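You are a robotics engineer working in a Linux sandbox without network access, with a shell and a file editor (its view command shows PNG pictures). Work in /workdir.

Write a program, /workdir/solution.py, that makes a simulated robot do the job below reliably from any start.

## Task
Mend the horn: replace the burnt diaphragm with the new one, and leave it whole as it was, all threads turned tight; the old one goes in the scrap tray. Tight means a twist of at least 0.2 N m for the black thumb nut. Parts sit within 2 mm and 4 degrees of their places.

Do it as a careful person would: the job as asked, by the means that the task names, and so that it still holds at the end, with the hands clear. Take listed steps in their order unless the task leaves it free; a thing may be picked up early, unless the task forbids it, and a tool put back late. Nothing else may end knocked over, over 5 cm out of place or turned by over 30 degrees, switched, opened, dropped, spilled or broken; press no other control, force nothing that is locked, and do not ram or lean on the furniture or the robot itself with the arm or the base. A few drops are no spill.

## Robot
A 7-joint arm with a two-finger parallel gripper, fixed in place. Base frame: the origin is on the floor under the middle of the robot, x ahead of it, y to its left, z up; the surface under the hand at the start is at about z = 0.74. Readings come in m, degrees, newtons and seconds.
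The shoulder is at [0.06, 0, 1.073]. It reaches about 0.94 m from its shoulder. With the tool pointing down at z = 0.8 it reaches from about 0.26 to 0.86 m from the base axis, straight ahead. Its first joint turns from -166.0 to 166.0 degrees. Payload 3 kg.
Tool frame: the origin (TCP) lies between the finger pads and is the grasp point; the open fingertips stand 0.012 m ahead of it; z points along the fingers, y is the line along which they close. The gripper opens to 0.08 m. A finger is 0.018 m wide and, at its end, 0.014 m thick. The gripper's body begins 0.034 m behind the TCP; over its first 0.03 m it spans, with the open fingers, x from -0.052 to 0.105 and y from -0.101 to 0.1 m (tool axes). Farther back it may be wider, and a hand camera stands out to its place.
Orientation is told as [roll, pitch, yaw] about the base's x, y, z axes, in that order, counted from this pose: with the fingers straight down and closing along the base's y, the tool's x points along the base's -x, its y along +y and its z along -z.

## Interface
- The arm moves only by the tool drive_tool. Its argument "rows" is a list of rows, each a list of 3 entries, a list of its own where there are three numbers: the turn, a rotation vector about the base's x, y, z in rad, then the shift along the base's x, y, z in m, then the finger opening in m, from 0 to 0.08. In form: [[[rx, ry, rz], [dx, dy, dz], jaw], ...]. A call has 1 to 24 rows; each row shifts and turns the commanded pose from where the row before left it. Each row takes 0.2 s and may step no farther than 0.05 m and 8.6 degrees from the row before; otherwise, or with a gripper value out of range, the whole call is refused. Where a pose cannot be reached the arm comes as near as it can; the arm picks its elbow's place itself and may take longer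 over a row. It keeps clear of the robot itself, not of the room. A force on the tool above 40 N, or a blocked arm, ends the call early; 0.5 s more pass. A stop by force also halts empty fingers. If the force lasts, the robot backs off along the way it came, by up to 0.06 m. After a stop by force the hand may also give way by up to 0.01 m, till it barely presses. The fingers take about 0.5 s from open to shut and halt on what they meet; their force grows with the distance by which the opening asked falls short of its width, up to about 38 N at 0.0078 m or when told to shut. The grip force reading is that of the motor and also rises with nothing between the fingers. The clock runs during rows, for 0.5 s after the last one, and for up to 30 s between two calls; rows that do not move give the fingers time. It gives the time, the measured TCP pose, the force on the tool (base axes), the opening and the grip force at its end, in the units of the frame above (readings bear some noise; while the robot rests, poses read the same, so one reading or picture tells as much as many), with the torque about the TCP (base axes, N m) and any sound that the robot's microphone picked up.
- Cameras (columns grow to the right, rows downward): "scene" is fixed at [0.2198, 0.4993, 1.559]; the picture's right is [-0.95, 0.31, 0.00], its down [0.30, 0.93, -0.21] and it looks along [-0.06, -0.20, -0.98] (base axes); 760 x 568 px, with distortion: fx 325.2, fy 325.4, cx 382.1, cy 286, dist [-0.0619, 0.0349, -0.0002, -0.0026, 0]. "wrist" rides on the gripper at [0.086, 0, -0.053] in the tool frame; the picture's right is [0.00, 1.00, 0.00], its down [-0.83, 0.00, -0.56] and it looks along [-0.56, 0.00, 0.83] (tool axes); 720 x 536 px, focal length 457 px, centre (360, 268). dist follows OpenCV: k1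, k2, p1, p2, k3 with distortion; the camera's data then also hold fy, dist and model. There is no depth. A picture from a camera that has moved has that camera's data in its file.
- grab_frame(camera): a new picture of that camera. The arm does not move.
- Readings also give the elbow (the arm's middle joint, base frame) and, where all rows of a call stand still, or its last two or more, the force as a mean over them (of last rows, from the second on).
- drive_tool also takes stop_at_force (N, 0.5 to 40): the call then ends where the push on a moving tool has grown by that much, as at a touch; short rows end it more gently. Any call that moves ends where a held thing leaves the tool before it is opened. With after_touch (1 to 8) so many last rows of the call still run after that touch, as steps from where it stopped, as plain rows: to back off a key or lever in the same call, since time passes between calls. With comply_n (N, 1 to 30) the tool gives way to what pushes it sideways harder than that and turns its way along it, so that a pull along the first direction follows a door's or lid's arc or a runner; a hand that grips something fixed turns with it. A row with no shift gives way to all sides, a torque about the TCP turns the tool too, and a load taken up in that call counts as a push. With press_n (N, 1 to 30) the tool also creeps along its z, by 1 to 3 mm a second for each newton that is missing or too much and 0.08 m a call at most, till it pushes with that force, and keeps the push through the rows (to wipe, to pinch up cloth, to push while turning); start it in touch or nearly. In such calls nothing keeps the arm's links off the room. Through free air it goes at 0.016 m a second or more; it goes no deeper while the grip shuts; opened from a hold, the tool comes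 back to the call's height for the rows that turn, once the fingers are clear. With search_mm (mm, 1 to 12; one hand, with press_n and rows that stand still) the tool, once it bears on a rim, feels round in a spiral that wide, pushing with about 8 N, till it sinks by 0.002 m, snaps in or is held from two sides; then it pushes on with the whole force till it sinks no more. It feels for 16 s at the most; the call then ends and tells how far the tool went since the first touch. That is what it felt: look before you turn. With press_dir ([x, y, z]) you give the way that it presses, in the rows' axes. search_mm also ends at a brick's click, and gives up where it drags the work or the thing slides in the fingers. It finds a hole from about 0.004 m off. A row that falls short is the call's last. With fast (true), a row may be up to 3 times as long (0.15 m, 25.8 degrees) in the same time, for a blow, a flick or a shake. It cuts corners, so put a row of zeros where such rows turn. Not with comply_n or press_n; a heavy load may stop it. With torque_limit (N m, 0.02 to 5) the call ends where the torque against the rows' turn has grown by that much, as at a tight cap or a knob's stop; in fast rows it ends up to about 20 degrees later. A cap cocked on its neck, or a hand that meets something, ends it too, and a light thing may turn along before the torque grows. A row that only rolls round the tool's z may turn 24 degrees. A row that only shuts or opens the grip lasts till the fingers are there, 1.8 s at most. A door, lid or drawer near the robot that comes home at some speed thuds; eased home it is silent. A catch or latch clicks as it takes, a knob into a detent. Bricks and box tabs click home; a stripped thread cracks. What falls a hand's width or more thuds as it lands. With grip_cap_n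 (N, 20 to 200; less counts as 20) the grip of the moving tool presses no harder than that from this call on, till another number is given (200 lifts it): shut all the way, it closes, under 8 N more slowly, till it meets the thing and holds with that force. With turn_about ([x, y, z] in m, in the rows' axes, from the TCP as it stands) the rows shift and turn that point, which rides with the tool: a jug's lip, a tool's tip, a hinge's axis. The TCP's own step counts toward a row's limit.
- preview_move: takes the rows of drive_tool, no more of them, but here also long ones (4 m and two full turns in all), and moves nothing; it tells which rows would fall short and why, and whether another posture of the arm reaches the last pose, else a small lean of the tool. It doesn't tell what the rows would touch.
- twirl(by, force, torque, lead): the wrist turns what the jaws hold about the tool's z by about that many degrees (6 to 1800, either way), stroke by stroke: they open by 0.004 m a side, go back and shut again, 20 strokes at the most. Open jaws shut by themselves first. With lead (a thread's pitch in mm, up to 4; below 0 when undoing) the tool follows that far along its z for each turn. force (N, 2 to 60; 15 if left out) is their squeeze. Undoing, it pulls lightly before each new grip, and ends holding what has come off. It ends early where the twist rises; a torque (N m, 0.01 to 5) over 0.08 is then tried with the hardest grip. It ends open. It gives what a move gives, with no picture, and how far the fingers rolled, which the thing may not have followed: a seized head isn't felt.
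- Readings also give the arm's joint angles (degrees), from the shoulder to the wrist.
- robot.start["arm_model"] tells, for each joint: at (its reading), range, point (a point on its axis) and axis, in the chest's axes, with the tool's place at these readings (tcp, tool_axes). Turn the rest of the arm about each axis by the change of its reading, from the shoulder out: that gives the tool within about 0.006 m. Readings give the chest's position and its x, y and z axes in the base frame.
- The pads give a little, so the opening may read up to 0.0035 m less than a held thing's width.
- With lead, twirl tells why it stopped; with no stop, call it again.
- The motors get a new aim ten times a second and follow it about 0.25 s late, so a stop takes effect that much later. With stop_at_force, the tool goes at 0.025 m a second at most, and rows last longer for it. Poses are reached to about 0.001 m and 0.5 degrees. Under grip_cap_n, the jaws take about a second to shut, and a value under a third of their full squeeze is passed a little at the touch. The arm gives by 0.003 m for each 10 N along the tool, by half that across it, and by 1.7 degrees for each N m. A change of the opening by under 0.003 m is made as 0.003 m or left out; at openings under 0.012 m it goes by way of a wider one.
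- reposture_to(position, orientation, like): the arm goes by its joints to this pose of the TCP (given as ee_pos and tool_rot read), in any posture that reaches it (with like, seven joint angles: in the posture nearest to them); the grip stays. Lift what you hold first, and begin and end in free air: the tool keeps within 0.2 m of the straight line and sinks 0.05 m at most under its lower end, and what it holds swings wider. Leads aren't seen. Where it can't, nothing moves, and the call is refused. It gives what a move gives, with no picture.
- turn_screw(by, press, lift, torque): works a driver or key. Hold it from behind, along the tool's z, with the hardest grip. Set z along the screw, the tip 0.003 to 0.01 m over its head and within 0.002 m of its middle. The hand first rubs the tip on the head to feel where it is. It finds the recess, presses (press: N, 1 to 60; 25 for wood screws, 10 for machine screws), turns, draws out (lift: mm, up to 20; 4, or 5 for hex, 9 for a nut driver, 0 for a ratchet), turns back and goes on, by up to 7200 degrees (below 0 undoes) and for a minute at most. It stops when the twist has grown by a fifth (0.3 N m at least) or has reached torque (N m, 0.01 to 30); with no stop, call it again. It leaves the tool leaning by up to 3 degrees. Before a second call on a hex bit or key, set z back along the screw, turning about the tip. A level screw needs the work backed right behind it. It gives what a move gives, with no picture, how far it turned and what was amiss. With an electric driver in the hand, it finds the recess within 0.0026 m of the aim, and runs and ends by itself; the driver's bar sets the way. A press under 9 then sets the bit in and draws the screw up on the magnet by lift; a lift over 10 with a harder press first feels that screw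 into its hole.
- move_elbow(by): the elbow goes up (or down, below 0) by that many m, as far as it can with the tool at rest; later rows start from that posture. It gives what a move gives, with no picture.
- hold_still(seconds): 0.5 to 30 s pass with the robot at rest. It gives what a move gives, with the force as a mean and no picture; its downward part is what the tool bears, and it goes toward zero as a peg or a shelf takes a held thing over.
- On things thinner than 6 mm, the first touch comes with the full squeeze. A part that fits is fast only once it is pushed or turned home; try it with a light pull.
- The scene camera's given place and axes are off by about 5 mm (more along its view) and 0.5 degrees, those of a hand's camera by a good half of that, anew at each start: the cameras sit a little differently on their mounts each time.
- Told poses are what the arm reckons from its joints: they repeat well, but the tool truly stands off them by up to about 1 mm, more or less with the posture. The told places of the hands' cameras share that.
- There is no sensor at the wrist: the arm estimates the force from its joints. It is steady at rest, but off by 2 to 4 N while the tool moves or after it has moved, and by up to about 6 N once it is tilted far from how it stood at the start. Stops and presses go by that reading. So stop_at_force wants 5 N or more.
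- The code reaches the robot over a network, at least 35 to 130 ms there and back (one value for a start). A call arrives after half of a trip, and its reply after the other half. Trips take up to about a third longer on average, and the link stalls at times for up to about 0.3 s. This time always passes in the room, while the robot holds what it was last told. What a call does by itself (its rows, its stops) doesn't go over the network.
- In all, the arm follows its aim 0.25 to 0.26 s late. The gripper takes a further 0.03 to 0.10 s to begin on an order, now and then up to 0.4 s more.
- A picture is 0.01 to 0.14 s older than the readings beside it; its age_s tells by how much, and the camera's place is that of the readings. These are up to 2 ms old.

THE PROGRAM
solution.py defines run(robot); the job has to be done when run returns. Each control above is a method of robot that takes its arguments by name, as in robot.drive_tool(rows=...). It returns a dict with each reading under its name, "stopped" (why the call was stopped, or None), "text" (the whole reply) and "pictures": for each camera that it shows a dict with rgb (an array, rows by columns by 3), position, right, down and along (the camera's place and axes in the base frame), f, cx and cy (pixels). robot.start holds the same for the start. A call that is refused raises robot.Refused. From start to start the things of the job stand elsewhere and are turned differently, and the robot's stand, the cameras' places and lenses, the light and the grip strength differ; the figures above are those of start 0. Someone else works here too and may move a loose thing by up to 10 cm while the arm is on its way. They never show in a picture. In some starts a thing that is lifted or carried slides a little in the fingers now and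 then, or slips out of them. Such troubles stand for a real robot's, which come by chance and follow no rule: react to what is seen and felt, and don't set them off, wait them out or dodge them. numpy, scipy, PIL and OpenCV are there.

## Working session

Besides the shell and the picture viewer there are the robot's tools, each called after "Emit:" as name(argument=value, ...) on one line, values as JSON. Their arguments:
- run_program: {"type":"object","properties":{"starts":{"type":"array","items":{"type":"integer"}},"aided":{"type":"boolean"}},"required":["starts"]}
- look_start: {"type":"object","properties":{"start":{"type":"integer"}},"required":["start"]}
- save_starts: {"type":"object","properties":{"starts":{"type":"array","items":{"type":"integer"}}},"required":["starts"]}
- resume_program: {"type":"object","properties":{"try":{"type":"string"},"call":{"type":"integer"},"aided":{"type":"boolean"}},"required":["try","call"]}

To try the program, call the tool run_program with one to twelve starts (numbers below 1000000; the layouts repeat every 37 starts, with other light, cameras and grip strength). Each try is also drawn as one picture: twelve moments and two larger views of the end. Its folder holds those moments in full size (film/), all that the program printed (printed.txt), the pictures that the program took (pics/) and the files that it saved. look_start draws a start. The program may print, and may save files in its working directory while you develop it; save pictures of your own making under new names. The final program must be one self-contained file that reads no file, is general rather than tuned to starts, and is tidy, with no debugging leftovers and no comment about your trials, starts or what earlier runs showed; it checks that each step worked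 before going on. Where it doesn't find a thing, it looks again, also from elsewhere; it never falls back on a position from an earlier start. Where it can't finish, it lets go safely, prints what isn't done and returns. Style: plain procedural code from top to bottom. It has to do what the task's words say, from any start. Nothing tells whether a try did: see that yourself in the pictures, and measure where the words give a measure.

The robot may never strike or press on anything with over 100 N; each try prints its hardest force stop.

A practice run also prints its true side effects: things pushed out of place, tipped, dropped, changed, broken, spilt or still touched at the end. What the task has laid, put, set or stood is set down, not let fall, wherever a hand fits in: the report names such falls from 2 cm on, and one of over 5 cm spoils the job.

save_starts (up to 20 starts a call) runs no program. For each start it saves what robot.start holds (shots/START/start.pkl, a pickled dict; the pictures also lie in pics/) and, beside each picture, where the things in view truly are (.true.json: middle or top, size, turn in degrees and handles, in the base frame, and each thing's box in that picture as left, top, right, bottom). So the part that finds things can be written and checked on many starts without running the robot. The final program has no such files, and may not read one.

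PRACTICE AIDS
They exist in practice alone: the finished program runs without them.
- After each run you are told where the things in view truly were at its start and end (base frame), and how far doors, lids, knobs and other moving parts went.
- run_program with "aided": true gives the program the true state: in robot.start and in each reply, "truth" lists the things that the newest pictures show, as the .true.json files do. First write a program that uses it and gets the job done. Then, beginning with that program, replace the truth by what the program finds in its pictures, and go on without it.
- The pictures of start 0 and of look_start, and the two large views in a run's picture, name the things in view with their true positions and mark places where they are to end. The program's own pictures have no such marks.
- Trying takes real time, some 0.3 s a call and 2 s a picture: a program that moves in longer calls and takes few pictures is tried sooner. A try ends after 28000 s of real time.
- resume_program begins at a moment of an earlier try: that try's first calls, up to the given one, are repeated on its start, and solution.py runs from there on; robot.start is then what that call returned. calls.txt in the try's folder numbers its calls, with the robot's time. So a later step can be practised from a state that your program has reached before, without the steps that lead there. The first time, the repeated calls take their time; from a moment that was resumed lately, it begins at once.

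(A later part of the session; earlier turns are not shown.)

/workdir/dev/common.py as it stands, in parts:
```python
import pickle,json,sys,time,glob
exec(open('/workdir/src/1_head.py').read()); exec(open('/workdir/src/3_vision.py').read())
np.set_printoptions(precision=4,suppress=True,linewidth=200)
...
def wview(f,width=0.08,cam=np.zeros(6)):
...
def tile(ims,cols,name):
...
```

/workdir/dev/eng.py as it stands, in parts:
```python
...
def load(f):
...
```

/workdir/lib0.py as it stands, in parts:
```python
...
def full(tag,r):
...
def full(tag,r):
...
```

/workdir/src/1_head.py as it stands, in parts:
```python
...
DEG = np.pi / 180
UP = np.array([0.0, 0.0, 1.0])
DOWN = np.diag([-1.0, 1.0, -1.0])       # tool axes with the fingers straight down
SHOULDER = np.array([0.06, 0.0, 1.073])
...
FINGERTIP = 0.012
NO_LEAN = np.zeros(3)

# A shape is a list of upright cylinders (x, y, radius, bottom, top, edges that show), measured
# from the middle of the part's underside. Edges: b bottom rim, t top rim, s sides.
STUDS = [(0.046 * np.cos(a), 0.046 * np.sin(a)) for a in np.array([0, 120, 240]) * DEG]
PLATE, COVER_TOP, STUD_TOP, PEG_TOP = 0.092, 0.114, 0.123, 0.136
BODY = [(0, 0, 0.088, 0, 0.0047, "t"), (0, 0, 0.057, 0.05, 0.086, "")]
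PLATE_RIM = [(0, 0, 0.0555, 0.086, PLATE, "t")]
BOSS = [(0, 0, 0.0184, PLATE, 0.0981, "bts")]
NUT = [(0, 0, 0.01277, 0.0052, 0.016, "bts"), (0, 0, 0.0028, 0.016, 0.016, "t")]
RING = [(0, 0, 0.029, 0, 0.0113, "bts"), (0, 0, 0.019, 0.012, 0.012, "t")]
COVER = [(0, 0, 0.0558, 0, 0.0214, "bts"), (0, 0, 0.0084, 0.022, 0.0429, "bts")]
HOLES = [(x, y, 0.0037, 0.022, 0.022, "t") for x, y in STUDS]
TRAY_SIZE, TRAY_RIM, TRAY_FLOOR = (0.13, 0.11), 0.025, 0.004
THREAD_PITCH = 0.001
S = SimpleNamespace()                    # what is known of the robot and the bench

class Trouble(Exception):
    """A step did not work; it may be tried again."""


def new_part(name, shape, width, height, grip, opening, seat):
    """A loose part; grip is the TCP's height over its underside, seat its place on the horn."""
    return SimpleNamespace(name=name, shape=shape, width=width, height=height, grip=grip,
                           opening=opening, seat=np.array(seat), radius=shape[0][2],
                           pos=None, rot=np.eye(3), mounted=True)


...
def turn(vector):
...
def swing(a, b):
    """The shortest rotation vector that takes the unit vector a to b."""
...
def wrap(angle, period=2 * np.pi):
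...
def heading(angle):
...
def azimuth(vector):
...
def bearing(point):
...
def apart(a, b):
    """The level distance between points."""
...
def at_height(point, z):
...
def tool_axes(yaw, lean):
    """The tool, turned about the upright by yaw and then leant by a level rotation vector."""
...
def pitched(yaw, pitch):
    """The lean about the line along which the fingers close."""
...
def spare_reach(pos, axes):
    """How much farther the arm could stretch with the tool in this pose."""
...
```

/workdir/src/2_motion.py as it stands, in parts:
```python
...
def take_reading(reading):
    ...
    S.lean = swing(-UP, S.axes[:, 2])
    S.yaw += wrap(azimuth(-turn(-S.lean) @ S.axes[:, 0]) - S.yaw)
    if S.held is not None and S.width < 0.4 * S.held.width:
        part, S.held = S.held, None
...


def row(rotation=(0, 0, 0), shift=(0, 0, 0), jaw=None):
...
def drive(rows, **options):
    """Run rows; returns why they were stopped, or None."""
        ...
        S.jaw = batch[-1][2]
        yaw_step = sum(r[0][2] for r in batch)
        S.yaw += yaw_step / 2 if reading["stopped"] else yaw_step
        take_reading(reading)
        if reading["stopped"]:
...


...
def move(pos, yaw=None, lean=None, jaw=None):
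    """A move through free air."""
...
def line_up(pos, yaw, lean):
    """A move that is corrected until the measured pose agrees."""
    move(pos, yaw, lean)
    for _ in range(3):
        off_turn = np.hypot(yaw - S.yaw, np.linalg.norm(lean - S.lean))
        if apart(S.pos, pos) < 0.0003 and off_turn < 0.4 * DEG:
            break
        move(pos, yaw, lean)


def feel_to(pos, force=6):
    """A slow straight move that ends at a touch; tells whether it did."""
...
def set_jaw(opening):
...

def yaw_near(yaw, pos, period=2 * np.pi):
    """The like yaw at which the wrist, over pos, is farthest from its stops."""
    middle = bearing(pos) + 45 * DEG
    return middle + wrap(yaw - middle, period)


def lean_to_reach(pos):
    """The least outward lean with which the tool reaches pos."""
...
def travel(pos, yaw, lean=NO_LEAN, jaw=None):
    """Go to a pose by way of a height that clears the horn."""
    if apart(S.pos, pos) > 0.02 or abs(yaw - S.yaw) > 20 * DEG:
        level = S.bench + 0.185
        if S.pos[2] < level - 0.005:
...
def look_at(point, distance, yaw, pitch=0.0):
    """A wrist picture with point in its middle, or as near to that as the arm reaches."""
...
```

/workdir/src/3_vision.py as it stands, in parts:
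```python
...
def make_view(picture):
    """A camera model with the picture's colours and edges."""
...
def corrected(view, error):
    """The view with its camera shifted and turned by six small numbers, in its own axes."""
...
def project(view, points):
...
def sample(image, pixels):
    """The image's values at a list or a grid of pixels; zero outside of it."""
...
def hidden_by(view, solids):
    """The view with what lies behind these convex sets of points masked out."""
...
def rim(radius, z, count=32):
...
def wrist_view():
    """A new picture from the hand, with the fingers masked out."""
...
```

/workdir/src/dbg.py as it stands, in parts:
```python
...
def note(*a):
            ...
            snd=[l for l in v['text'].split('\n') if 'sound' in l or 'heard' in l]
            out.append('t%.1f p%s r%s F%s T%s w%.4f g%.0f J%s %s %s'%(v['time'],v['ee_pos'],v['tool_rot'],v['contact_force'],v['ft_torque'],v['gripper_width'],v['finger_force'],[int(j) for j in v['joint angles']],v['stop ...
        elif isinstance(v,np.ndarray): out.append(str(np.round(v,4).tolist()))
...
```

View /workdir/view/a.png

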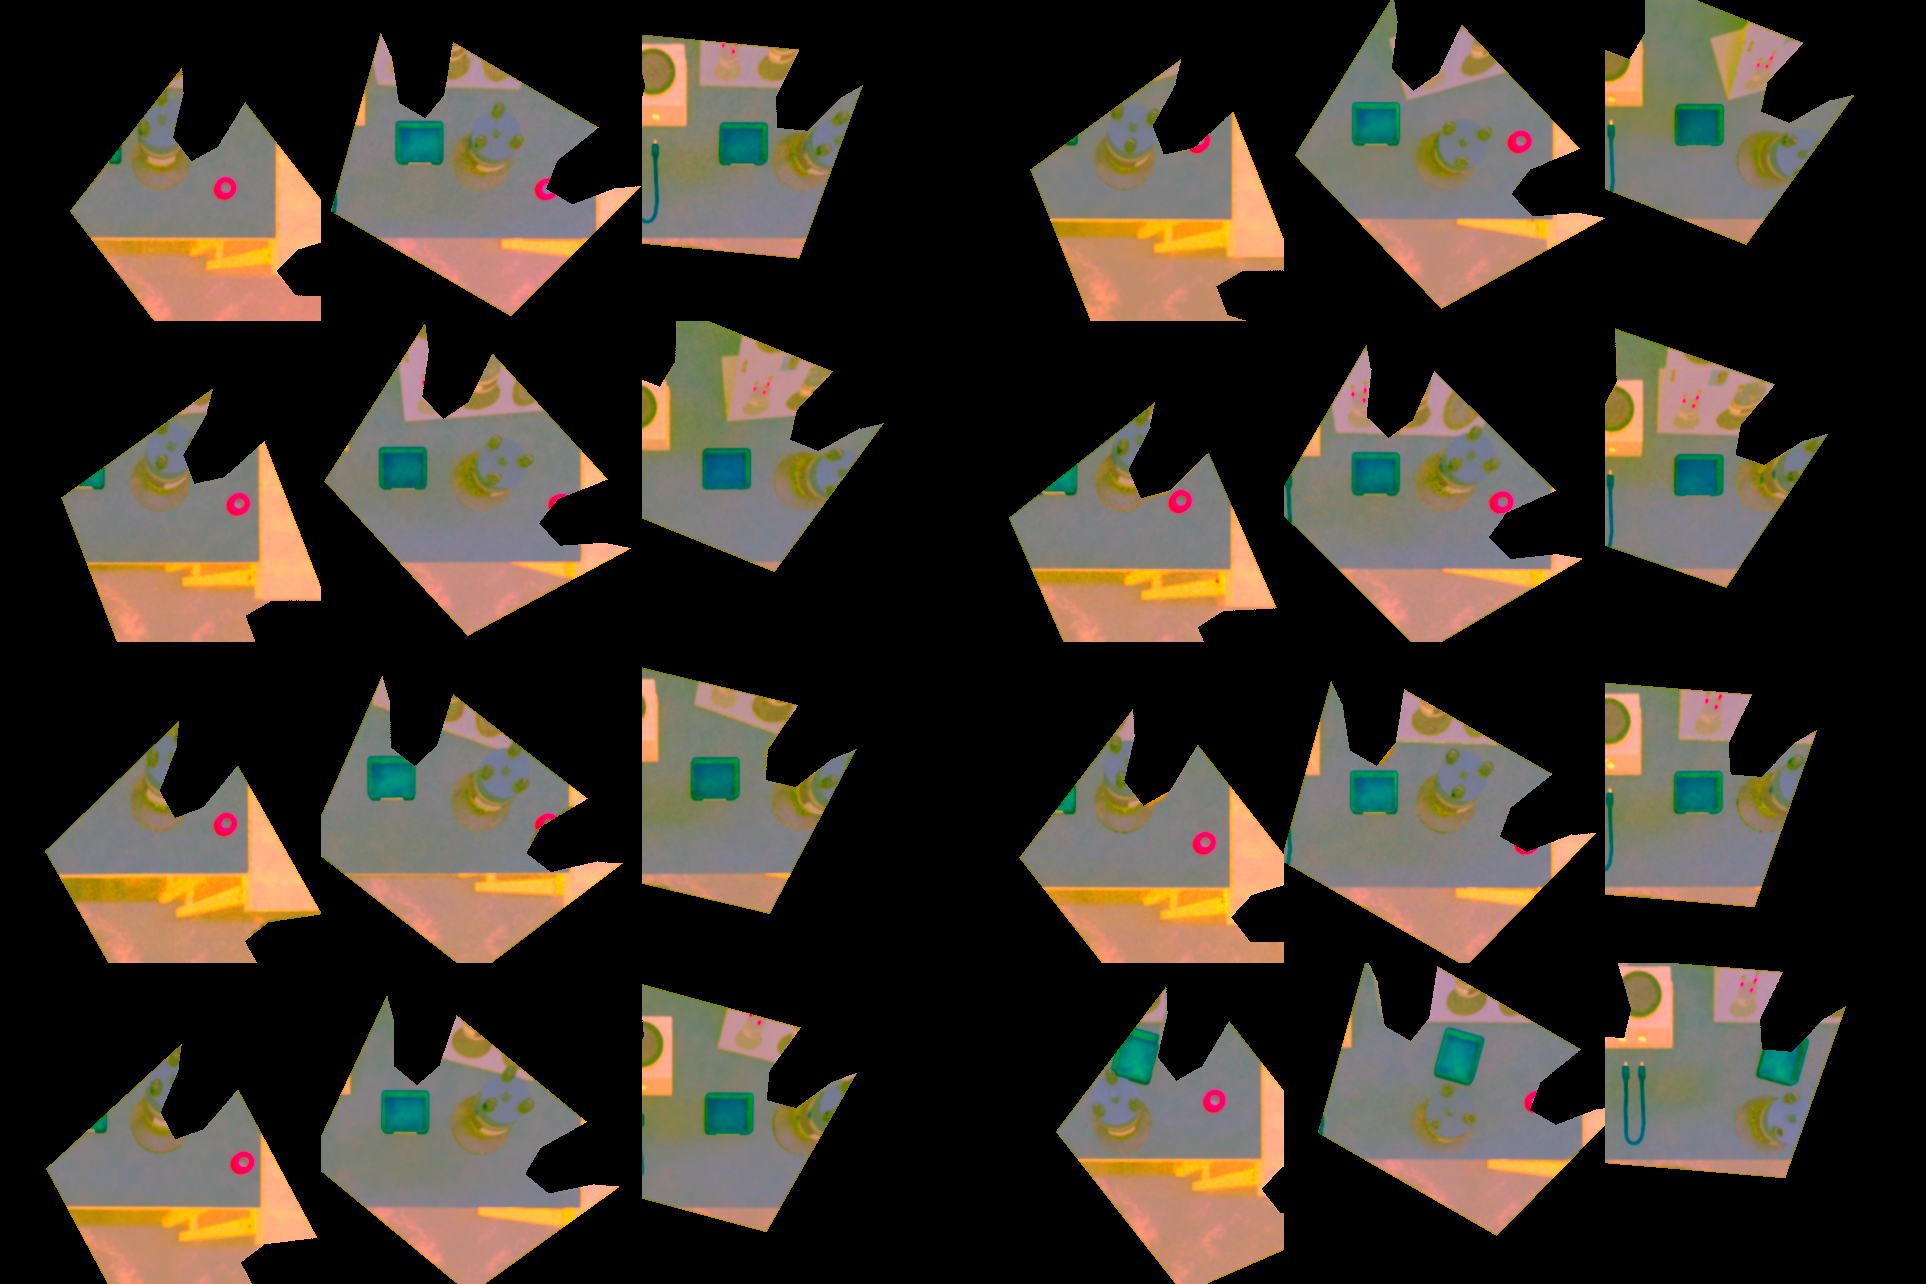

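View /workdir/view/b.png

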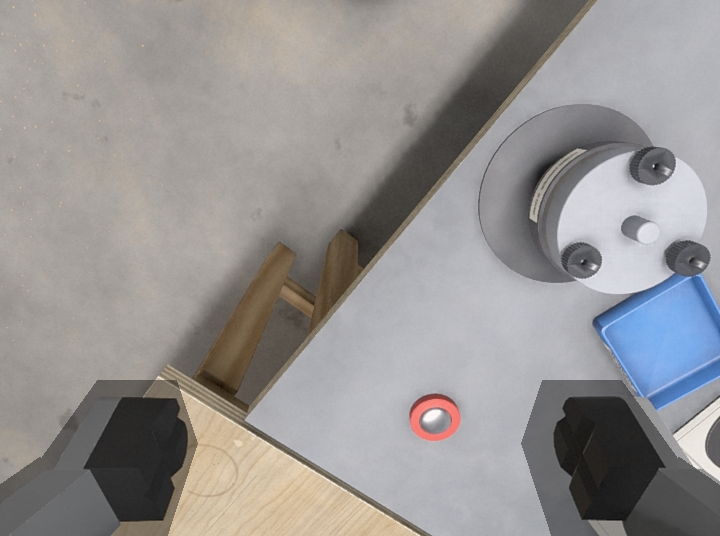

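```bash
cd /workdir/src && python3 - <<'E'
import re
s=open('2_motion.py').read()
s=s.replace('''    S.yaw += wrap(azimuth(-turn(-S.lean) @ S.axes[:, 0]) - S.yaw)
''','''    rough_yaw = bearing(S.pos) - reading["joint angles"][6] * DEG
    S.yaw = rough_yaw + wrap(azimuth(-turn(-S.lean) @ S.axes[:, 0]) - rough_yaw)
''')
s=s.replace('''        yaw_step = sum(r[0][2] for r in batch)
        S.yaw += yaw_step / 2 if reading["stopped"] else yaw_step
''','')
s=s.replace('''    move(pos, yaw, lean)
    for _ in range(3):
        off_turn = np.hypot(yaw - S.yaw, np.linalg.norm(lean - S.lean))
        if apart(S.pos, pos) < 0.0003 and off_turn < 0.4 * DEG:
            break
        move(pos, yaw, lean)
''','''    move(pos, yaw, lean)
    for _ in range(4):
        if apart(S.pos, pos) < 0.0004 and np.hypot(yaw - S.yaw, np.linalg.norm(lean - S.lean)) < 0.5 * DEG:
            break
        move(S.pos + 0.6 * (pos - S.pos), S.yaw + 0.6 * (yaw - S.yaw), S.lean + 0.6 * (lean - S.lean))
''')
s=s.replace('''def yaw_near(yaw, pos, period=2 * np.pi):
    """The like yaw at which the wrist, over pos, is farthest from its stops."""
    middle = bearing(pos) + 45 * DEG
    return middle + wrap(yaw - middle, period)
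''','''def raise_elbow():
    """Turning the wrist lets the elbow drift sideways; bring it back up."""
    if abs(S.reading["joint angles"][2]) > 25:
        take_reading(S.robot.move_elbow(by=0.3))
        note("   elbow", S.reading)
''')
s=s.replace("level = S.bench + 0.185","level = S.bench + TRAVEL")
open('2_motion.py','w').write(s)
s=open('1_head.py').read()
s=s.replace("NO_LEAN = np.zeros(3)\n","NO_LEAN = np.zeros(3)\nTRAVEL = 0.185                           # the TCP's height over the bench that clears the horn\n")
s=s.replace("pos=None, rot=np.eye(3), mounted=True)","pos=None, rot=np.eye(3), spot=None, mounted=True)")
open('1_head.py','w').write(s)
E
cat > 4_scene.py <<'E'
# ---------------------------------------------------------------- the horn, the bench and the tray

def horn_shape():
    """The horn with what is mounted on it."""
    if S.cover.mounted:
        shape, stud_foot = BODY + raised([COVER[0][:5] + ("t",), COVER[1]], S.cover.seat), COVER_TOP
    else:
        middle = raised(RING, S.new.seat) if S.old.mounted or S.new.mounted else BOSS
        shape, stud_foot = BODY + PLATE_RIM + middle, PLATE
    for nut in S.nuts:
        stud = [(*nut.seat[:2], 0.003, stud_foot, STUD_TOP - 0.001, "ts")]
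        shape = shape + (raised(NUT, nut.seat) if nut.mounted else stud)
    return shape


def seat_of(part):
    return S.horn_pos + S.horn_rot @ part.seat


def like_turn(rot, near):
    """Of the three like turns of a thing with three studs or holes, the one nearest to near."""
    return rot @ turn(120 * DEG * np.round(wrap(azimuth(near[:, 0]) - azimuth(rot[:, 0])) / (120 * DEG)) * UP)


def search_horn(views, centre, span, cell, give):
    shape = horn_shape()
    fits = [fit(views, shape, pos, rot, give, pivot=COVER_TOP)
            for pos, rot in likely_poses(views, shape, centre, span, cell, 3)]
    return max([f for f in fits if f.score > 0.45 and f.count > 200], key=lambda f: f.score, default=None)


def see_horn(view):
    """Update the horn's pose from a close picture; if it has been moved, find it again."""
    give = [0.002, 0.002, 0.001, 0.2 * DEG, 0.2 * DEG, 2 * DEG]
    found = fit([past_held(view)], horn_shape(), S.horn_pos, S.horn_rot, give, pivot=COVER_TOP)
    note("  horn", found.score, found.count, (found.pos + COVER_TOP * found.rot[:, 2] - COVER_TOP * UP - S.horn_pos) * 1e3)
    moved = found.score < 0.45
    for side in (0, 50, -40):
        if found is not None and found.score >= 0.45:
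            break
        view = look_at(S.horn_pos + 0.06 * UP, 0.36, bearing(S.horn_pos) + side * DEG)
        found = search_horn([past_held(view)], S.horn_pos, 0.15, 0.0015, give)
    if found is None:
        raise Trouble("the horn is not to be seen")
    S.horn_pos = at_height(found.pos + COVER_TOP * found.rot[:, 2], S.bench)
    S.horn_rot = like_turn(turn(azimuth(found.rot[:, 0]) * UP), S.horn_rot)
    if moved:
        raise Trouble("the horn had to be looked for again")


def overview(angle):
    """A picture of the bench from high up, at this bearing."""
    travel(at_height(SHOULDER + 0.52 * heading(angle), S.bench + 0.39), angle, pitched(angle, 8 * DEG))
    return wrist_view()


def find_horn():
    """Look with the hand where the fixed camera suggests the horn, else all round."""
    scene = make_view(S.robot.start["pictures"]["scene"])
    guesses = likely_poses([scene], horn_shape(), at_height(SHOULDER, S.bench), 0.9, 0.003, 2)
    angles = [bearing(pos) for pos, _ in guesses] + [a * DEG for a in (50, 85, 15, -20, -55, -90)]
    for angle in angles:
        found = search_horn([overview(angle)], at_height(SHOULDER + 0.65 * heading(angle), S.bench),
                            0.35, 0.002, [0.005, 0.005, 0.01, 0, 0, 5 * DEG])
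        if found is not None:
            S.horn_pos, S.horn_rot = at_height(found.pos, S.bench), found.rot
            return
    raise Trouble("the horn was not found")


def calibrate():
    """Look at the horn from four sides and touch its peg: that gives its pose, the bench's height
    and how the hand's camera sits on its mount. Returns the pictures."""
    views, terms, places = [], [], []
    for side in (180, 100, 20, -60):
        view = look_at(S.horn_pos + 0.125 * UP, 0.17, bearing(S.horn_pos) + side * DEG)
        found = search_horn([view], S.horn_pos, 0.03, 0.0015, [0.01, 0.01, 0.01, 0, 0, 5 * DEG])
        note("  calibration view", found and found.score, found and found.pos)
        if found is not None:
            views.append(view)
            terms.append(np.hstack([np.eye(3)[:, :2], -view.axes]))
            places.append(found.pos)
            rot = found.rot
    if len(views) < 3:
        raise Trouble("the horn is not where it was seen")
    guess = np.linalg.lstsq(np.vstack(terms), np.concatenate(np.array(places) - S.bench * UP), rcond=None)[0]
    peg = at_height(guess, S.bench + PEG_TOP + FINGERTIP)
    travel(peg + 0.025 * UP, bearing(peg), jaw=0.0)
    if not feel_to(peg - 0.02 * UP) or abs(S.pos[2] - peg[2]) > 0.015:
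        raise Trouble("the cover's peg was not felt")
    higher = S.pos[2] - peg[2]
    S.bench += higher
    move(S.pos + 0.03 * UP)
    rough = np.concatenate([guess[2:] + higher * views[0].axes[2], np.zeros(3)])
    views = [corrected(view, rough) for view in views]
    found = fit(views, horn_shape(), at_height(guess, S.bench), rot, [0.003, 0.003, 0, 0, 0, 2 * DEG],
                [0.003] * 3 + [0.4 * DEG] * 3)
    note("calibrated", found.score, found.pos, (rough + found.camera) * 1e3)
    if found.score < 0.55:
        raise Trouble("the pictures of the horn do not agree")
    S.horn_pos, S.horn_rot, S.camera = found.pos, found.rot, S.camera + rough + found.camera
    return [corrected(view, found.camera) for view in views]


def past_horn(view):
    """The view with the horn and the part in the hand masked out."""
    flare = np.vstack([rim(0.092, 0), rim(0.06, 0.05)])
    body = np.vstack([rim(0.064, 0.02), rim(0.064, PEG_TOP)])
    return hidden_by(past_held(view), [S.horn_pos + flare, S.horn_pos + body])


def map_bench(views):
    """Mark where the bench is bare, and where paper or wood may stand up from it."""
    cell = 0.004
    grid = level_grid(S.horn_pos, 0.52, cell)
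    ring = np.abs(apart(grid, S.horn_pos) - 0.13) < 0.035
    layers = []
    for view in views:
        colours, seen = from_above(past_horn(view), grid)
        red, green, blue = np.moveaxis(cv2.GaussianBlur(colours, (0, 0), 0.8), -1, 0)
        layers.append((np.stack([green, red - blue, green - (red + blue) / 2], -1),
                       ndimage.binary_erosion(seen, iterations=2)))
    usual = np.median(np.vstack([tones[seen & ring] for tones, seen in layers]), axis=0)
    bare, paper, wood = np.zeros((3, *ring.shape), bool)
    for tones, seen in layers:
        light, warm, tint = np.moveaxis(tones - usual, -1, 0)
        plain = (np.abs(warm) < 0.055) & (np.abs(tint) < 0.04) & (np.hypot(*np.gradient(light)) < 0.06)
        labels, _ = ndimage.label(ndimage.binary_opening(seen & plain))
        bare |= np.isin(labels, labels[(ring | bare) & (labels > 0)])
        paper |= ndimage.binary_opening(seen & (light > 0.3) & (warm > 0.06) & (warm < 0.19), iterations=2)
        wood |= ndimage.binary_opening(seen & (light > 0.15) & (warm >= 0.19) & (tint > -0.04), iterations=2)
    S.grid, S.cell, S.bare = grid, cell, bare
    beside = ndimage.binary_dilation(bare, iterations=5) & ~bare
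    S.paper, S.wood = grid[paper & ~wood & beside][::3], grid[wood & beside][::3]


def see_tray(view):
    """Update the tray's pose if the picture shows all of it."""
    grid = level_grid(at_height(S.horn_pos, S.bench), 0.5, 0.002)
    footprint = np.ones(grid.shape[:2], bool)
    for z in (0.0, TRAY_RIM):
        colours, seen = from_above(past_held(view), grid + z * UP)
        blue = ndimage.binary_opening(seen & (colours[..., 2] - colours[..., 0] > 0.45), iterations=2)
        labels, count = ndimage.label(blue)
        if count == 0:
            return False
        cells = np.argwhere(labels == np.bincount(labels[blue]).argmax())[:, ::-1]
        footprint &= cv2.fillConvexPoly(np.zeros(blue.shape, np.uint8), cv2.convexHull(cells.astype(np.int32)), 1) > 0
    if footprint.sum() < 100:
        return False
    centre, sides, angle = cv2.minAreaRect(grid[footprint][:, :2].astype(np.float32))
    note("  tray", np.array(centre), np.array(sides), angle)
    if np.abs(np.sort(sides)[::-1] - TRAY_SIZE).max() > 0.012:
        return False
    S.tray_pos, S.tray_yaw = at_height(centre, S.bench), (angle + 90 * (sides[1] > sides[0])) * DEG
    return True


def find_tray():
    for distance, side in ((0.36, 0), (0.42, 40), (0.42, -40)) if S.tray_pos is not None else ():
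        if see_tray(look_at(S.tray_pos, distance, bearing(S.tray_pos) + side * DEG, 10 * DEG)):
            return
    if not any(see_tray(overview(bearing(S.horn_pos) + side * DEG)) for side in (22, 0, 44, -22, -44)):
        raise Trouble("the scrap tray was not found")


def in_tray(point, margin=0.0):
    return S.tray_pos is not None and bool(np.all(
        np.abs(((point - S.tray_pos) @ turn(S.tray_yaw * UP))[:2]) < np.array(TRAY_SIZE) / 2 - margin))


# ---------------------------------------------------------------- room for the hand

def loose_parts(but):
    return [p for p in S.parts if p is not but and p is not S.held and not p.mounted and p.pos is not None]


def walls(points, height, step):
    return np.vstack([points + z * UP for z in np.arange(height, 0, -step)])


def obstacles(part):
    """Points on the known things round about, but for this part."""
    horn = [(0, 0, 0.088, 0, 0.008), (0, 0, 0.07, 0, 0.02), (0, 0, 0.058, 0, PLATE)]
    horn += [(x, y, 0.003, PLATE, STUD_TOP) for x, y in STUDS]
    horn += [c[:5] for p in S.parts if p.mounted and p is not part for c in raised(p.shape, p.seat)]
    solids = [(S.horn_pos, S.horn_rot, c) for c in horn]
    solids += [(p.pos, p.rot, c[:5]) for p in loose_parts(part) for c in p.shape]
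    points = [pos + walls(rim(radius, bottom, int(radius / 0.0015) + 6) + [x, y, 0], top - bottom, 0.01) @ rot.T
              for pos, rot, (x, y, radius, bottom, top) in solids if top > bottom]
    if S.tray_pos is not None:
        edge = rim(1, 0, 80)
        edge = edge / np.abs(edge).max(1, keepdims=True) * [TRAY_SIZE[0] / 2 - 0.003, TRAY_SIZE[1] / 2 - 0.003, 0]
        points.append(S.tray_pos + walls(edge, TRAY_RIM, 0.01) @ turn(S.tray_yaw * UP).T)
    return np.vstack(points)


def hand_boxes(opening):
    """The hand as boxes (low corner, high corner) in the tool frame; the fingers come last."""
    half = opening / 2
    return np.array([[(-0.052, -0.101, -0.13), (0.052, 0.101, -0.034)],
                     [(0.0, -0.05, -0.11), (0.106, 0.05, -0.034)],
                     [(-0.09, -0.09, -0.33), (0.09, 0.09, -0.13)],
                     [(-0.011, half + 0.005, -0.034), (0.011, half + 0.03, -0.012)],
                     [(-0.011, -half - 0.03, -0.034), (0.011, -half - 0.005, -0.012)],
                     [(-0.009, half, -0.034), (0.009, half + 0.014, FINGERTIP)],
                     [(-0.009, -half - 0.014, -0.034), (0.009, -half, FINGERTIP)]])


def gaps(points, boxes):
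    """Each box's distance from the nearest of the points; below zero if one is inside."""
    if len(points) == 0:
        return np.ones(len(boxes))
    out = np.maximum(boxes[:, None, 0] - points, points - boxes[:, None, 1])
    return (np.linalg.norm(np.maximum(out, 0), axis=2) + np.minimum(out.max(2), 0)).min(1)


def grip_height(part, pitch):
    return part.grip - FINGERTIP * (1 - np.cos(pitch)) + 0.009 * abs(np.sin(pitch))


def plan_hand(part, base, opening, pitches=(0,), like=None):
    """The yaw and pitch with which the hand has most room at a part that stands at base."""
    boxes = hand_boxes(opening)
    corners = np.array([(x, y, z) for box in boxes[:3] for x in box[:, 0] for y in box[:, 1] for z in box[:, 2]])
    sets = [obstacles(part), walls(S.paper, 0.16, 0.03), walls(S.wood, 0.095, 0.03)]
    sets = [p[(apart(p, base) < 0.25) & (p[:, 2] > base[2] + 0.003)] for p in sets]
    like = bearing(base) + 10 * DEG if like is None else like
    best = (np.inf, None, None)
    for pitch in np.array(pitches) * DEG:
        for yaw in bearing(base) + np.arange(-80, 181, 10) * DEG:
            pos, axes = base + grip_height(part, pitch) * UP, tool_axes(yaw, pitched(yaw, pitch))
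            cost = 0.02 * abs(pitch) / DEG + 0.3 * (pitch != 0) + 0.03 * abs(yaw - like)
            over_bench = (pos + corners @ axes.T)[:, 2].min() - S.bench
            if cost > best[0] or spare_reach(pos, axes) < 0.008 or over_bench < 0.006:
                continue
            known, paper, wood = (gaps((p - pos) @ axes, boxes) for p in sets)
            if known.min() > 0.001:
                cost += sum(weight * (np.maximum(1 - gap / 0.025, 0) ** 2).sum()
                            for weight, gap in ((1.0, known), (0.7, paper), (0.05, wood)))
                best = min(best, (cost, yaw, pitch), key=lambda option: option[0])
    return None if best[1] is None else best[1:]


def free_spot(part):
    """A bare place on the bench for a part, with room for the hand and away from the edges."""
    bare = S.bare.copy()
    for other in S.parts:
        for place in (other.spot, other.pos if other in loose_parts(part) else None):
            if other is not part and place is not None:
                bare &= apart(S.grid, place) > other.radius
    room = ndimage.distance_transform_edt(bare) * S.cell - part.radius
    to_horn, to_robot = apart(S.grid, S.horn_pos), apart(S.grid, SHOULDER)
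    merit = 3 * np.minimum(room, 0.05) + 2 * np.minimum(to_horn, 0.19) - 0.25 * to_horn
    merit[(room < 0.012) | (to_horn < 0.1 + part.radius) | (to_robot < 0.36) | (to_robot > 0.76)] = 0
    for tall in (S.paper, S.wood):
        for point in tall[::4]:
            merit[apart(S.grid, point) < 0.12] *= 0.9
    for index in peaks(merit, 3, 20):
        if plan_hand(part, at_height(S.grid[index], S.bench), part.opening) is not None:
            return at_height(S.grid[index], S.bench)
    raise Trouble(f"there is no free place for the {part.name}")


E
cat > 5_parts.py <<'E'
# ---------------------------------------------------------------- finding loose parts

def full_shape(part):
    return part.shape + HOLES if part is S.cover else part.shape


def support_heights(point):
    """The heights at which a part may rest over this point."""
    if apart(point, S.horn_pos) < 0.06:
        return [S.bench + (COVER_TOP if S.cover.mounted else PLATE)]
    return [S.bench + TRAY_FLOOR * in_tray(point)]


def looks_like(part, view, pos, rot):
    """Whether the colours at this pose are the part's."""
    def colour(radius, z):
        pixels = project(view, pos + rim(radius, z) @ rot.T)
        seen = sample(view.clear, pixels) > 0
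        return np.median(sample(view.log, pixels)[seen], axis=0) if seen.sum() > 10 else np.full(3, np.nan)

    if part in S.nuts:
        return colour(0.009, 0.008)[1] < colour(0.03, 0)[1]
    if part is S.cover:
        return abs(np.ptp(colour(0.03, 0.022))) < 0.4
    ring, dome = colour(0.024, 0.012), colour(0.012, 0.016)
    note("  ring colours", part.name, ring, dome)
    return ring[0] - ring[1] > 0.4


def see_part(part, view, span):
    """Update a loose part's pose if the picture shows it within span of where it was."""
    shape, view = full_shape(part), past_held(view)
    starts = likely_poses([view], shape, part.pos, span + part.radius + 0.01, 0.001 + span / 400, 6)
    best = None
    for pos, rot in [(part.pos, part.rot)] + [s for s in starts if apart(s[0], part.pos) < span]:
        if pos is not part.pos:
            pos = at_height(pos, support_heights(pos)[0])
        found = fit([view], shape, pos, rot, [0.003, 0.003, 0.0005, 0, 0, 3 * DEG * (part is S.cover)], reach=6)
        taken = any(apart(found.pos, other.pos) < other.radius for other in loose_parts(part) if other.shape is part.shape)
        note("  see", part.name, found.score, found.count, found.pos, taken)
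        if found.score > 0.45 and found.count > 50 and not taken and looks_like(part, view, found.pos, found.rot):
            if best is None or found.score > best.score:
                best = found
            if found.score > 0.55 and apart(found.pos, part.pos) < 0.005:
                break
    if best is not None:
        part.pos, part.rot = best.pos, like_turn(best.rot, part.rot)
    return best is not None


def search_part(part):
    """Look for a loose part: first round where it was, then all over the bench."""
    if part.pos is not None:
        for side in (0, 70):
            view = look_at(part.pos, 0.36, bearing(part.pos) + side * DEG, 10 * DEG)
            if see_part(part, view, 0.2):
                return
    for side in (0, 22, -22, 44, -44):
        angle = bearing(S.horn_pos) + side * DEG
        part.pos, part.rot = at_height(SHOULDER + 0.63 * heading(angle), S.bench), np.eye(3)
        if see_part(part, overview(angle), 0.35):
            return
    part.pos = None
    raise Trouble(f"the {part.name} was not found")


def see_held(view):
    """Update the pose of the part in the hand."""
    part = S.held
    pos, rot = S.pos + S.axes @ S.held_pos, S.axes @ S.held_rot
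    give = [0.0015, 0.0015, 0.0015, 1.5 * DEG, 1.5 * DEG, 2 * DEG * (part is S.cover)]
    found = fit([view], full_shape(part), pos, rot, give, pivot=part.grip)
    note("  held", part.name, found.score, found.count, (S.axes.T @ (found.pos - S.pos)) * 1e3, S.axes.T @ found.rot[:, 2] / DEG, azimuth((rot.T @ found.rot)[:, 0]) / DEG)
    if found.score > 0.4 and part not in S.nuts:
        S.held_pos, S.held_rot = S.axes.T @ (found.pos - S.pos), S.axes.T @ found.rot


# ---------------------------------------------------------------- picking and placing

def hold(part, pos, rot):
    """Note that the shut fingers hold the part, which has this pose."""
    S.held, S.held_pos, S.held_rot = part, S.axes.T @ (pos - S.pos), S.axes.T @ rot
    S.held_pos[1] -= (S.held_pos + part.grip * S.held_rot[:, 2])[1]


def let_go():
    """Open a little, note where the part stays, and rise."""
    part, S.held = S.held, None
    part.pos = S.pos + S.axes @ S.held_pos
    part.rot = turn(azimuth((S.axes @ S.held_rot)[:, 0]) * UP)
    set_jaw(part.width + 0.01)
    move(S.pos + 0.05 * UP)


def close_on(part, pos, yaw, lean):
    """Come down over a part with open fingers and shut them."""
    line_up(pos + (part.height - part.grip + FINGERTIP + 0.004) * UP, yaw, lean)
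    if feel_to(pos, 8) and S.pos[2] > pos[2] + 0.002:
        raise Trouble(f"the fingers met something over the {part.name}")
    line_up(pos, yaw, lean)
    set_jaw(0.0)
    if abs(S.width - part.width + 0.001) > 0.003:
        set_jaw(part.opening)
        raise Trouble(f"the fingers missed the {part.name}")


def pick_up(part):
    if part.pos is None and not part.mounted:
        search_part(part)
    for _ in range(5):
        if part.mounted:
            part.pos, part.rot = seat_of(part), S.horn_rot
        plan = plan_hand(part, part.pos, part.opening, (0, -4, -8, -12, -16, -20, 5, 10, 15, 20, 25, 30, 35))
        if plan is None:
            raise Trouble(f"the hand cannot get at the {part.name}")
        yaw, pitch = plan
        note(" pick", part.name, part.pos, (yaw - bearing(part.pos)) / DEG, pitch / DEG)
        lean, before = pitched(yaw, pitch), part.pos
        travel(part.pos + (part.grip + 0.05) * UP, yaw, lean, part.opening)
        raise_elbow()
        view = wrist_view()
        if part.mounted:
            see_horn(view)
            part.pos, part.rot = seat_of(part), S.horn_rot
        if not see_part(part, view, 0.02) and not part.mounted:
            search_part(part)
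        elif apart(part.pos, before) < 0.008:
            break
    else:
        raise Trouble(f"the {part.name} does not stay where it was seen")
    close_on(part, part.pos + grip_height(part, pitch) * UP, yaw, lean)
    hold(part, part.pos, part.rot)
    start = S.pos
    if feel_to(start + (0.036 if part.mounted else 0.012) * UP, 15):
        move(start)
        let_go()
        raise Trouble(f"the {part.name} does not come free")
    part.mounted = False


def pose_to_put(base, yaw):
    """The tool's position and lean, at this yaw, that hold the part upright at base."""
    lean = swing(tool_axes(yaw, NO_LEAN) @ S.held_rot[:, 2], UP)
    return base - tool_axes(yaw, lean) @ S.held_pos, lean


def carry_over(base, yaw):
    """Bring the part in the hand over a place and see how it sits in the fingers."""
    pos, lean = pose_to_put(base, yaw)
    travel(pos + 0.05 * UP, yaw, lean)
    raise_elbow()
    view = wrist_view()
    see_held(view)
    return view


def set_down(base):
    """Set the part in the hand down on the bench or in the tray."""
    part = S.held
    pitch = np.arctan2(S.held_rot[0, 2], -S.held_rot[2, 2])
    plan = plan_hand(part, base, part.width + 0.01, [pitch / DEG])
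    if plan is None:
        raise Trouble(f"the hand has no room to set the {part.name} down")
    yaw = plan[0]
    note(" set down", part.name, base, (yaw - bearing(base)) / DEG, pitch / DEG)
    carry_over(base, yaw)
    pos, lean = pose_to_put(base, yaw)
    move(pos + 0.025 * UP, yaw, lean)
    touched = feel_to(pos - 0.008 * UP)
    note("  touch", touched, (S.pos - pos) * 1e3)
    if not touched or S.pos[2] > pos[2] + 0.007:
        S.bare &= apart(S.grid, base) > part.radius
        part.spot = None
        raise Trouble(f"the {part.name} did not come to rest on its place")
    let_go()
    part.pos[2] = base[2]
    if not see_part(part, wrist_view(), 0.02):
        raise Trouble(f"the {part.name} is not where it was set down")


def park(part):
    """Take a part to a free place on the bench."""
    if S.held is not part:
        pick_up(part)
    part.spot = free_spot(part)
    set_down(part.spot)


def scrap(part):
    """Lay a part in the scrap tray."""
    if S.held is not part:
        pick_up(part)
    find_tray()
    set_down(S.tray_pos + TRAY_FLOOR * UP)
    find_tray()
    if not in_tray(part.pos, part.radius):
        raise Trouble(f"the {part.name} is not in the tray")


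def take_upright(part):
    """Have a part in the hand with its axis along the tool's, by a second grip if need be."""
    if S.held is not part:
        pick_up(part)
    if -S.held_rot[2, 2] < np.cos(3 * DEG):
        park(part)
        pick_up(part)


def slide_home(pos, slack):
    """Lower the part in the hand to pos, feeling for the way in if it bears on a rim."""
    feel_to(pos - 0.003 * UP)
    note("  first touch", (S.pos - pos) * 1e3)
    if S.pos[2] > pos[2] + slack:
        drive([row()] * 24, press_n=8, search_mm=4)
        note("searched", (S.pos - pos) * 1e3)
    if S.pos[2] > pos[2] + slack:
        raise Trouble(f"the {S.held.name} does not go on")


def mount(part):
    """Put the new diaphragm on its boss, or the cover over the studs."""
    take_upright(part)

    def yaw_to_fit():
        seat, horn_yaw = seat_of(part), azimuth(S.horn_rot[:, 0])
        if part is not S.cover:
            return bearing(seat) + wrap(horn_yaw - bearing(seat), 60 * DEG)
        side = wrap(horn_yaw - azimuth((DOWN @ S.held_rot)[:, 0]) - bearing(seat) - 45 * DEG)
        return bearing(seat) + 45 * DEG + (side if abs(side) < 130 * DEG else wrap(side, 120 * DEG))

    see_horn(carry_over(seat_of(part) + 0.012 * UP, yaw_to_fit()))
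    yaw = S.yaw + wrap(yaw_to_fit() - S.yaw, 60 * DEG)
    pos, lean = pose_to_put(seat_of(part), yaw)
    line_up(pos + (STUD_TOP - PLATE + 0.003 if part is S.cover else 0.011) * UP, yaw, lean)
    slide_home(pos, 0.002)
    let_go()
    view = wrist_view()
    found = fit([view], part.shape, seat_of(part), np.eye(3), [0.002, 0.002, 0.002, 2 * DEG, 2 * DEG, 0])
    note("mounted", part.name, found.score, (found.pos - seat_of(part)) * 1e3, found.rot[:, 2] / DEG)
    if found.score < 0.4 or np.linalg.norm(found.pos - seat_of(part)) > 0.002 or found.rot[2, 2] < np.cos(2.5 * DEG):
        raise Trouble(f"the {part.name} does not sit on its place")
    part.mounted, part.spot = True, None


# ---------------------------------------------------------------- threads

def wind(way, lean, angle=180, jaw=0.0, step=22.5):
    """Rows that roll the tool about its own axis; way 1 undoes and -1 does up."""
    return [row(-tool_axes(0, lean)[:, 2] * way * step * DEG, jaw=jaw)] * round(angle / step)


def stroke(way, lean, rise, new_grip=True):
    """Turn the nut half a turn, after taking a new grip that much higher."""
    rows = [row(shift=rise * UP)]
    if new_grip:
        rows += [row(jaw=0.036)] + wind(-way, lean, jaw=0.036) + [row(jaw=0.0)]
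    stopped = drive(rows + wind(way, lean) + [row(jaw=0.0)])
    if stopped or not 0.021 < S.width < 0.028:
        raise Trouble(f"the nut could not be turned: {stopped}")


def comes_along(pull):
    """Pull on the nut lightly; it follows if it is not on its thread."""
    before = S.pos[2]
    drive([row(shift=pull * UP), row()])
    note("  pull", (S.pos[2] - before) * 1e3)
    return S.pos[2] - before > pull / 2


def grip_on_stud(nut, side):
    """Grip a nut that is on its stud; returns the tool's lean."""
    pos = seat_of(nut) + nut.grip * UP
    yaw, lean = bearing(pos) + side * DEG, lean_to_reach(pos)
    travel(pos + 0.05 * UP, yaw, lean, nut.opening)
    raise_elbow()
    see_horn(wrist_view())
    close_on(nut, seat_of(nut) + nut.grip * UP, yaw, lean)
    return lean


def take_off(nut):
    """Undo a nut and park it."""
    if nut.mounted:
        lean = grip_on_stud(nut, -45)
        rise = 0.0
        for nut.strokes in range(1, 25):
            stroke(1, lean, rise, nut.strokes > 1)
            if comes_along(0.003):
                break
            rise = THREAD_PITCH / 2 * (nut.strokes < 14) - 0.003
        else:
            raise Trouble("a nut does not come off its thread")
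        note("off after", nut.strokes)
        nut.mounted = False
        hold(nut, S.pos + nut.grip * S.axes[:, 2], S.axes @ DOWN)
        if feel_to(S.pos + 0.012 * UP, 15):
            raise Trouble("a nut catches on its stud")
    park(nut)


def start_thread(nut):
    """Set a nut on its stud and turn it until the thread holds it; returns the tool's lean."""
    take_upright(nut)
    top = seat_of(nut) + (STUD_TOP - COVER_TOP) * UP
    yaw, lean = bearing(top) + 135 * DEG, lean_to_reach(top + nut.grip * UP)
    travel(top + (nut.grip + 0.04) * UP, yaw, lean)
    raise_elbow()
    view = wrist_view()
    see_held(view)
    see_horn(view)
    pos = seat_of(nut) + (STUD_TOP - COVER_TOP) * UP - tool_axes(yaw, lean) @ S.held_pos
    line_up(pos + 0.004 * UP, yaw, lean)
    slide_home(pos - 0.003 * UP, 0.0015)
    rise = -0.0012
    for count in range(5):
        stroke(-1, lean, rise, count > 0)
        if not comes_along(0.003):
            S.held, nut.mounted, nut.spot = None, True, None
            return lean
        rise = -0.003
    raise Trouble("a nut does not take its thread")


def put_on(nut):
    """Screw a nut down and turn it tight."""
    if nut.mounted:
        lean = grip_on_stud(nut, 135)
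    else:
        lean = start_thread(nut)
        rise = 0.0012 - 0.003
        for _ in range(nut.strokes - 3):
            stroke(-1, lean, rise - THREAD_PITCH / 2)
            rise = 0.0
        drive([row(jaw=0.036)] + wind(1, lean, jaw=0.036))
    for _ in range(4):
        reading = take_reading(S.robot.twirl(by=720, lead=THREAD_PITCH * 1000, force=20, torque=0.3))
        note("twirl", reading.get("fingers rolled"), reading)
        S.jaw = S.width
        if "torque asked" in (reading["stopped"] or ""):
            break
    else:
        raise Trouble("a nut does not get tight")
    move(S.pos + 0.05 * UP, jaw=nut.opening)
    lean = grip_on_stud(nut, 45)
    for _ in range(6):
        drive(wind(-1, lean, 6, step=2) + [row()] * 2)
        note("  tighten", S.reading["ft_torque"][2])
    set_jaw(nut.opening)
    move(S.pos + 0.05 * UP)
    found = fit([wrist_view()], NUT, seat_of(nut), np.eye(3), [0.0003, 0.0003, 0.003, 0, 0, 0])
    note("nut down", found.score, (found.pos - seat_of(nut)) * 1e3)
    if found.pos[2] > seat_of(nut)[2] + 0.002:
        raise Trouble("a nut is not all the way down")


E
cat > 6_main.py <<'E'
# ---------------------------------------------------------------- the job

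def survey():
    """Find the horn, the bare bench, the tray and the new diaphragm."""
    set_jaw(0.0)
    find_horn()
    close_views = calibrate()
    wide_views = [overview(bearing(S.horn_pos) + side * DEG) for side in (-22, 2, 26)]
    map_bench(wide_views + close_views)
    if not any(see_tray(view) for view in wide_views[::-1]):
        find_tray()
    S.new.pos = S.horn_pos
    if not any(see_part(S.new, view, 0.45) for view in wide_views):
        S.new.pos = None
        search_part(S.new)
    S.cover.spot = free_spot(S.cover)
    note("survey", S.tray_pos, S.new.pos, S.cover.spot)


def back_off():
    """After a step went wrong: free the fingers of anything fixed, and rise."""
    if S.held is None and S.jaw == 0.0 and S.width > 0.005:
        set_jaw(min(S.width + 0.01, 0.08))
    move(at_height(S.pos, max(S.pos[2], S.bench + TRAVEL)))


def attempt(step, *arguments):
    """Do a step, beginning it anew when something goes wrong."""
    for tries_left in range(5, -1, -1):
        try:
            if tries_left < 5:
                back_off()
            return step(*arguments)
        except (Trouble, S.robot.Refused) as trouble:
            print(f"{trouble}")
            note(" TROUBLE", trouble)
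            if tries_left == 0:
                raise


def withdraw():
    """Set down whatever is in the hand and take the hand away."""
    back_off()
    if S.held is not None:
        park(S.held)
    move(at_height(S.pos, max(S.pos[2], S.bench + 0.3)))


def run(robot):
    vars(S).update(robot=robot, held=None, camera=np.zeros(6), bench=0.74, jaw=0.08, tray_pos=None)
    S.nuts = [new_part("thumb nut", NUT, 0.026, 0.016, 0.015, 0.04, (x, y, COVER_TOP)) for x, y in STUDS]
    S.cover = new_part("cover", COVER, 0.017, 0.044, 0.037, 0.04, (0, 0, PLATE))
    S.old = new_part("burnt diaphragm", RING, 0.058, 0.018, 0.014, 0.076, (0, 0, PLATE))
    S.new = new_part("new diaphragm", RING, 0.058, 0.018, 0.014, 0.076, (0, 0, PLATE))
    S.new.mounted = False
    S.parts = S.nuts + [S.cover, S.old, S.new]
    take_reading(robot.start)
    hook(robot)

    steps = [("look the bench over", survey)]
    steps += [(f"undo nut {i + 1}", take_off, nut) for i, nut in enumerate(S.nuts)]
    steps += [("lift the cover off", park, S.cover), ("scrap the burnt diaphragm", scrap, S.old),
              ("seat the new diaphragm", mount, S.new), ("put the cover back", mount, S.cover)]
    steps += [(f"tighten nut {i + 1}", put_on, nut) for i, nut in enumerate(S.nuts)]
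    try:
        while steps:
            note("==", steps[0][0], S.reading["time"])
            attempt(*steps[0][1:])
            steps.pop(0)
        print("The horn is mended.")
    except (Trouble, robot.Refused):
        print("Not done: " + "; ".join(step[0] for step in steps) + ".")
    try:
        attempt(withdraw)
    except (Trouble, robot.Refused):
        print("The hand could not be taken clear.")
E
cat >> dbg.py <<'E'
def hook(robot):
    grab=robot.grab_frame; cnt=[0]; last={}; PICS=[]
    def g(camera):
        r=grab(camera=camera); cnt[0]+=1
        note("    PIC",cnt[0],'w',S.width,'held',S.held and S.held.name)
        T=[t for t in r.get('truth',[]) if 'centre' in t and t['name'] in ('horn driver','driver cover','black thumb nut','diaphragm','burnt diaphragm','scrap tray')]
        if T: note('      truth',' '.join('%s%s y%d t%d;'%(t['name'].split()[-1 if 'horn' not in t['name'] and 'burnt' not in t['name'] else 0][:4],t['centre'],t['yaw'],t['tilt']) for t in T))
        PICS.append(dict(cam=S.camera,width=S.width,held=S.held and (S.held.name,S.held_pos,S.held_rot),truth=T,horn=(getattr(S,'horn_pos',None),getattr(S,'horn_rot',None)),mounted=[p.mounted for p in S.parts],pos=[p.pos for p in S.parts],bench=S.bench))
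        pickle.dump(PICS,open('pics.pkl','wb'))
        return r
    class W:
        def __getattr__(s,k): return g if k=='grab_frame' else getattr(robot,k)
    S.robot=W()
E
cat > build.sh <<'E'
cd /workdir/src; cat 1_head.py dbg.py 2_motion.py 3_vision.py 4_scene.py 5_parts.py 6_main.py > ../solution.py; python3 -m py_compile ../solution.py
E
sed -i 's/^class Trouble(Exception):/class Part(SimpleNamespace):\n    """A loose part; two parts are never the same, however alike."""\n    __eq__ = object.__eq__\n\n\nclass Trouble(Exception):/; s/    return SimpleNamespace(name=name, shape=shape/    return Part(name=name, shape=shape/' 1_head.py; sh build.sh
cd ../dev; cat > t3.py <<'E'
exec(open('common.py').read()); exec(open('../src/2_motion.py').read()); exec(open('../src/4_scene.py').read()); exec(open('../src/5_parts.py').read())
def note(*a): pass
def init():
    vars(S).update(held=None, bench=0.74, tray_pos=None)
    S.nuts = [new_part("thumb nut", NUT, 0.026, 0.016, 0.015, 0.04, (x, y, COVER_TOP)) for x, y in STUDS]
    S.cover = new_part("cover", COVER, 0.017, 0.044, 0.037, 0.04, (0, 0, PLATE))
    S.old = new_part("burnt diaphragm", RING, 0.058, 0.018, 0.014, 0.076, (0, 0, PLATE))
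    S.new = new_part("new diaphragm", RING, 0.058, 0.018, 0.014, 0.076, (0, 0, PLATE))
    S.new.mounted = False
    S.parts = S.nuts + [S.cover, S.old, S.new]
ims=[]
for s in (1,2,5,7,10,12,15,22,24,28,32,35):
    init(); d=f'../runs/014_start{s}'; h=pickle.load(open(d+'/h.pkl','rb')); F=sorted(glob.glob(d+'/pics/*wrist.png')); V=[wview(f) for f in F[1:4]+F[5:9]]
    S.horn_pos=at_height(h['h'],0.74); S.horn_rot=np.eye(3); t0=time.time()
    map_bench(V); ok=[see_tray(v) for v in V[:3]]; S.new.pos=S.horn_pos; ok2=any(see_part(S.new,v,0.45) for v in V[:3]); t1=time.time()
    S.cover.spot=free_spot(S.cover)
    for n in S.nuts: n.spot=n.pos=free_spot(n); n.mounted=False
    S.cover.pos=S.cover.spot; S.cover.mounted=False; t2=time.time()
    pl=plan_hand(S.new,S.new.pos,0.076,(0, -4, -8, -12, -16, -20, 5, 10, 15, 20, 25, 30, 35)); S.new.spot=free_spot(S.new)
    print(s,ok,S.tray_pos,round(S.tray_yaw/DEG),ok2,S.new.pos,round(apart(S.new.pos,SHOULDER),3),pl and (round((pl[0]-bearing(S.new.pos))/DEG),pl[1]/DEG),round(t1-t0,1),round(t2-t1,1),round(time.time()-t2,1))
    im=np.dstack([S.bare*110]*3).astype('u1'); im=cv2.resize(im,None,fx=1.8,fy=1.8,interpolation=0)
    px=lambda p:tuple(int(v) for v in ((p-S.grid[0,0])[:2]/S.cell*1.8))
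    for p in S.paper: cv2.circle(im,px(p),1,(255,255,255),-1)
    for p in S.wood: cv2.circle(im,px(p),1,(0,160,255),-1)
    for p in obstacles(None): cv2.circle(im,px(p),0,(0,255,0),-1)
    cv2.circle(im,px(S.new.spot),13,(0,0,255),1); cv2.circle(im,px(SHOULDER),5,(255,0,255),-1)
    if pl:
        ax=tool_axes(pl[0],pitched(*pl))
        for b in hand_boxes(0.076)[:2]: cv2.polylines(im,[np.array([px(S.new.pos+ax@[x,y,b[1,2]]) for x,y in ((b[0,0],b[0,1]),(b[0,0],b[1,1]),(b[1,0],b[1,1]),(b[1,0],b[0,1]))])],True,(255,255,0))
    ims.append(im[::-1].copy())
tile(ims,4,'a.png')
E
python3 t3.py
```

```text
1 [False, True, True] [0.2309 0.6499 0.74  ] 180 True [0.6051 0.5196 0.74  ] 0.753 (20, np.float64(0.0)) 0.3 0.5 0.1
2 [False, True, True] [0.1816 0.6546 0.74  ] 180 True [0.3713 0.4803 0.74  ] 0.572 (10, np.float64(0.0)) 0.3 0.2 0.1
5 [False, True, True] [0.3311 0.5493 0.74  ] 0 True [0.7517 0.5007 0.7399] 0.854 (160, np.float64(25.0)) 0.4 0.2 0.1
7 [False, True, True] [0.2286 0.5979 0.74  ] 180 True [0.6611 0.4424 0.7399] 0.746 (-10, np.float64(0.0)) 0.3 0.2 0.1
10 [False, True, True] [0.3305 0.4982 0.74  ] 180 True [0.7896 0.3915 0.7399] 0.828 (180, np.float64(14.999999999999998)) 0.3 0.3 0.1
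12 [False, True, True] [0.1785 0.6987 0.74  ] 0 True [0.6224 0.5597 0.7399] 0.793 (10, np.float64(-4.0)) 0.4 0.3 0.1
15 [False, True, True] [0.3807 0.5501 0.74  ] 180 True [0.7528 0.471  0.7399] 0.838 None 0.4 0.6 0.2
22 [False, True, True] [0.2776 0.6514 0.74  ] 180 True [0.7327 0.5185 0.7399] 0.849 (180, np.float64(25.0)) 0.3 0.2 0.1
24 [False, True, True] [0.2308 0.6472 0.74  ] 180 True [0.6754 0.499  0.7399] 0.792 (10, np.float64(-4.0)) 0.3 0.3 0.1
28 [False, True, True] [0.3323 0.5967 0.74  ] 0 True [0.8    0.4528 0.7399] 0.868 (160, np.float64(35.0)) 0.3 0.4 0.1
32 [False, True, True] [0.5524 0.2311 0.74  ] 135 True [ 0.752 -0.148  0.74 ] 0.708 (10, np.float64(0.0)) 0.4 0.4 0.1
35 [True, True, True] [0.3865 0.6731 0.74  ] 75 True [0.6134 0.5488 0.74  ] 0.779 (10, np.float64(0.0)) 0.3 0.3 0.1
```

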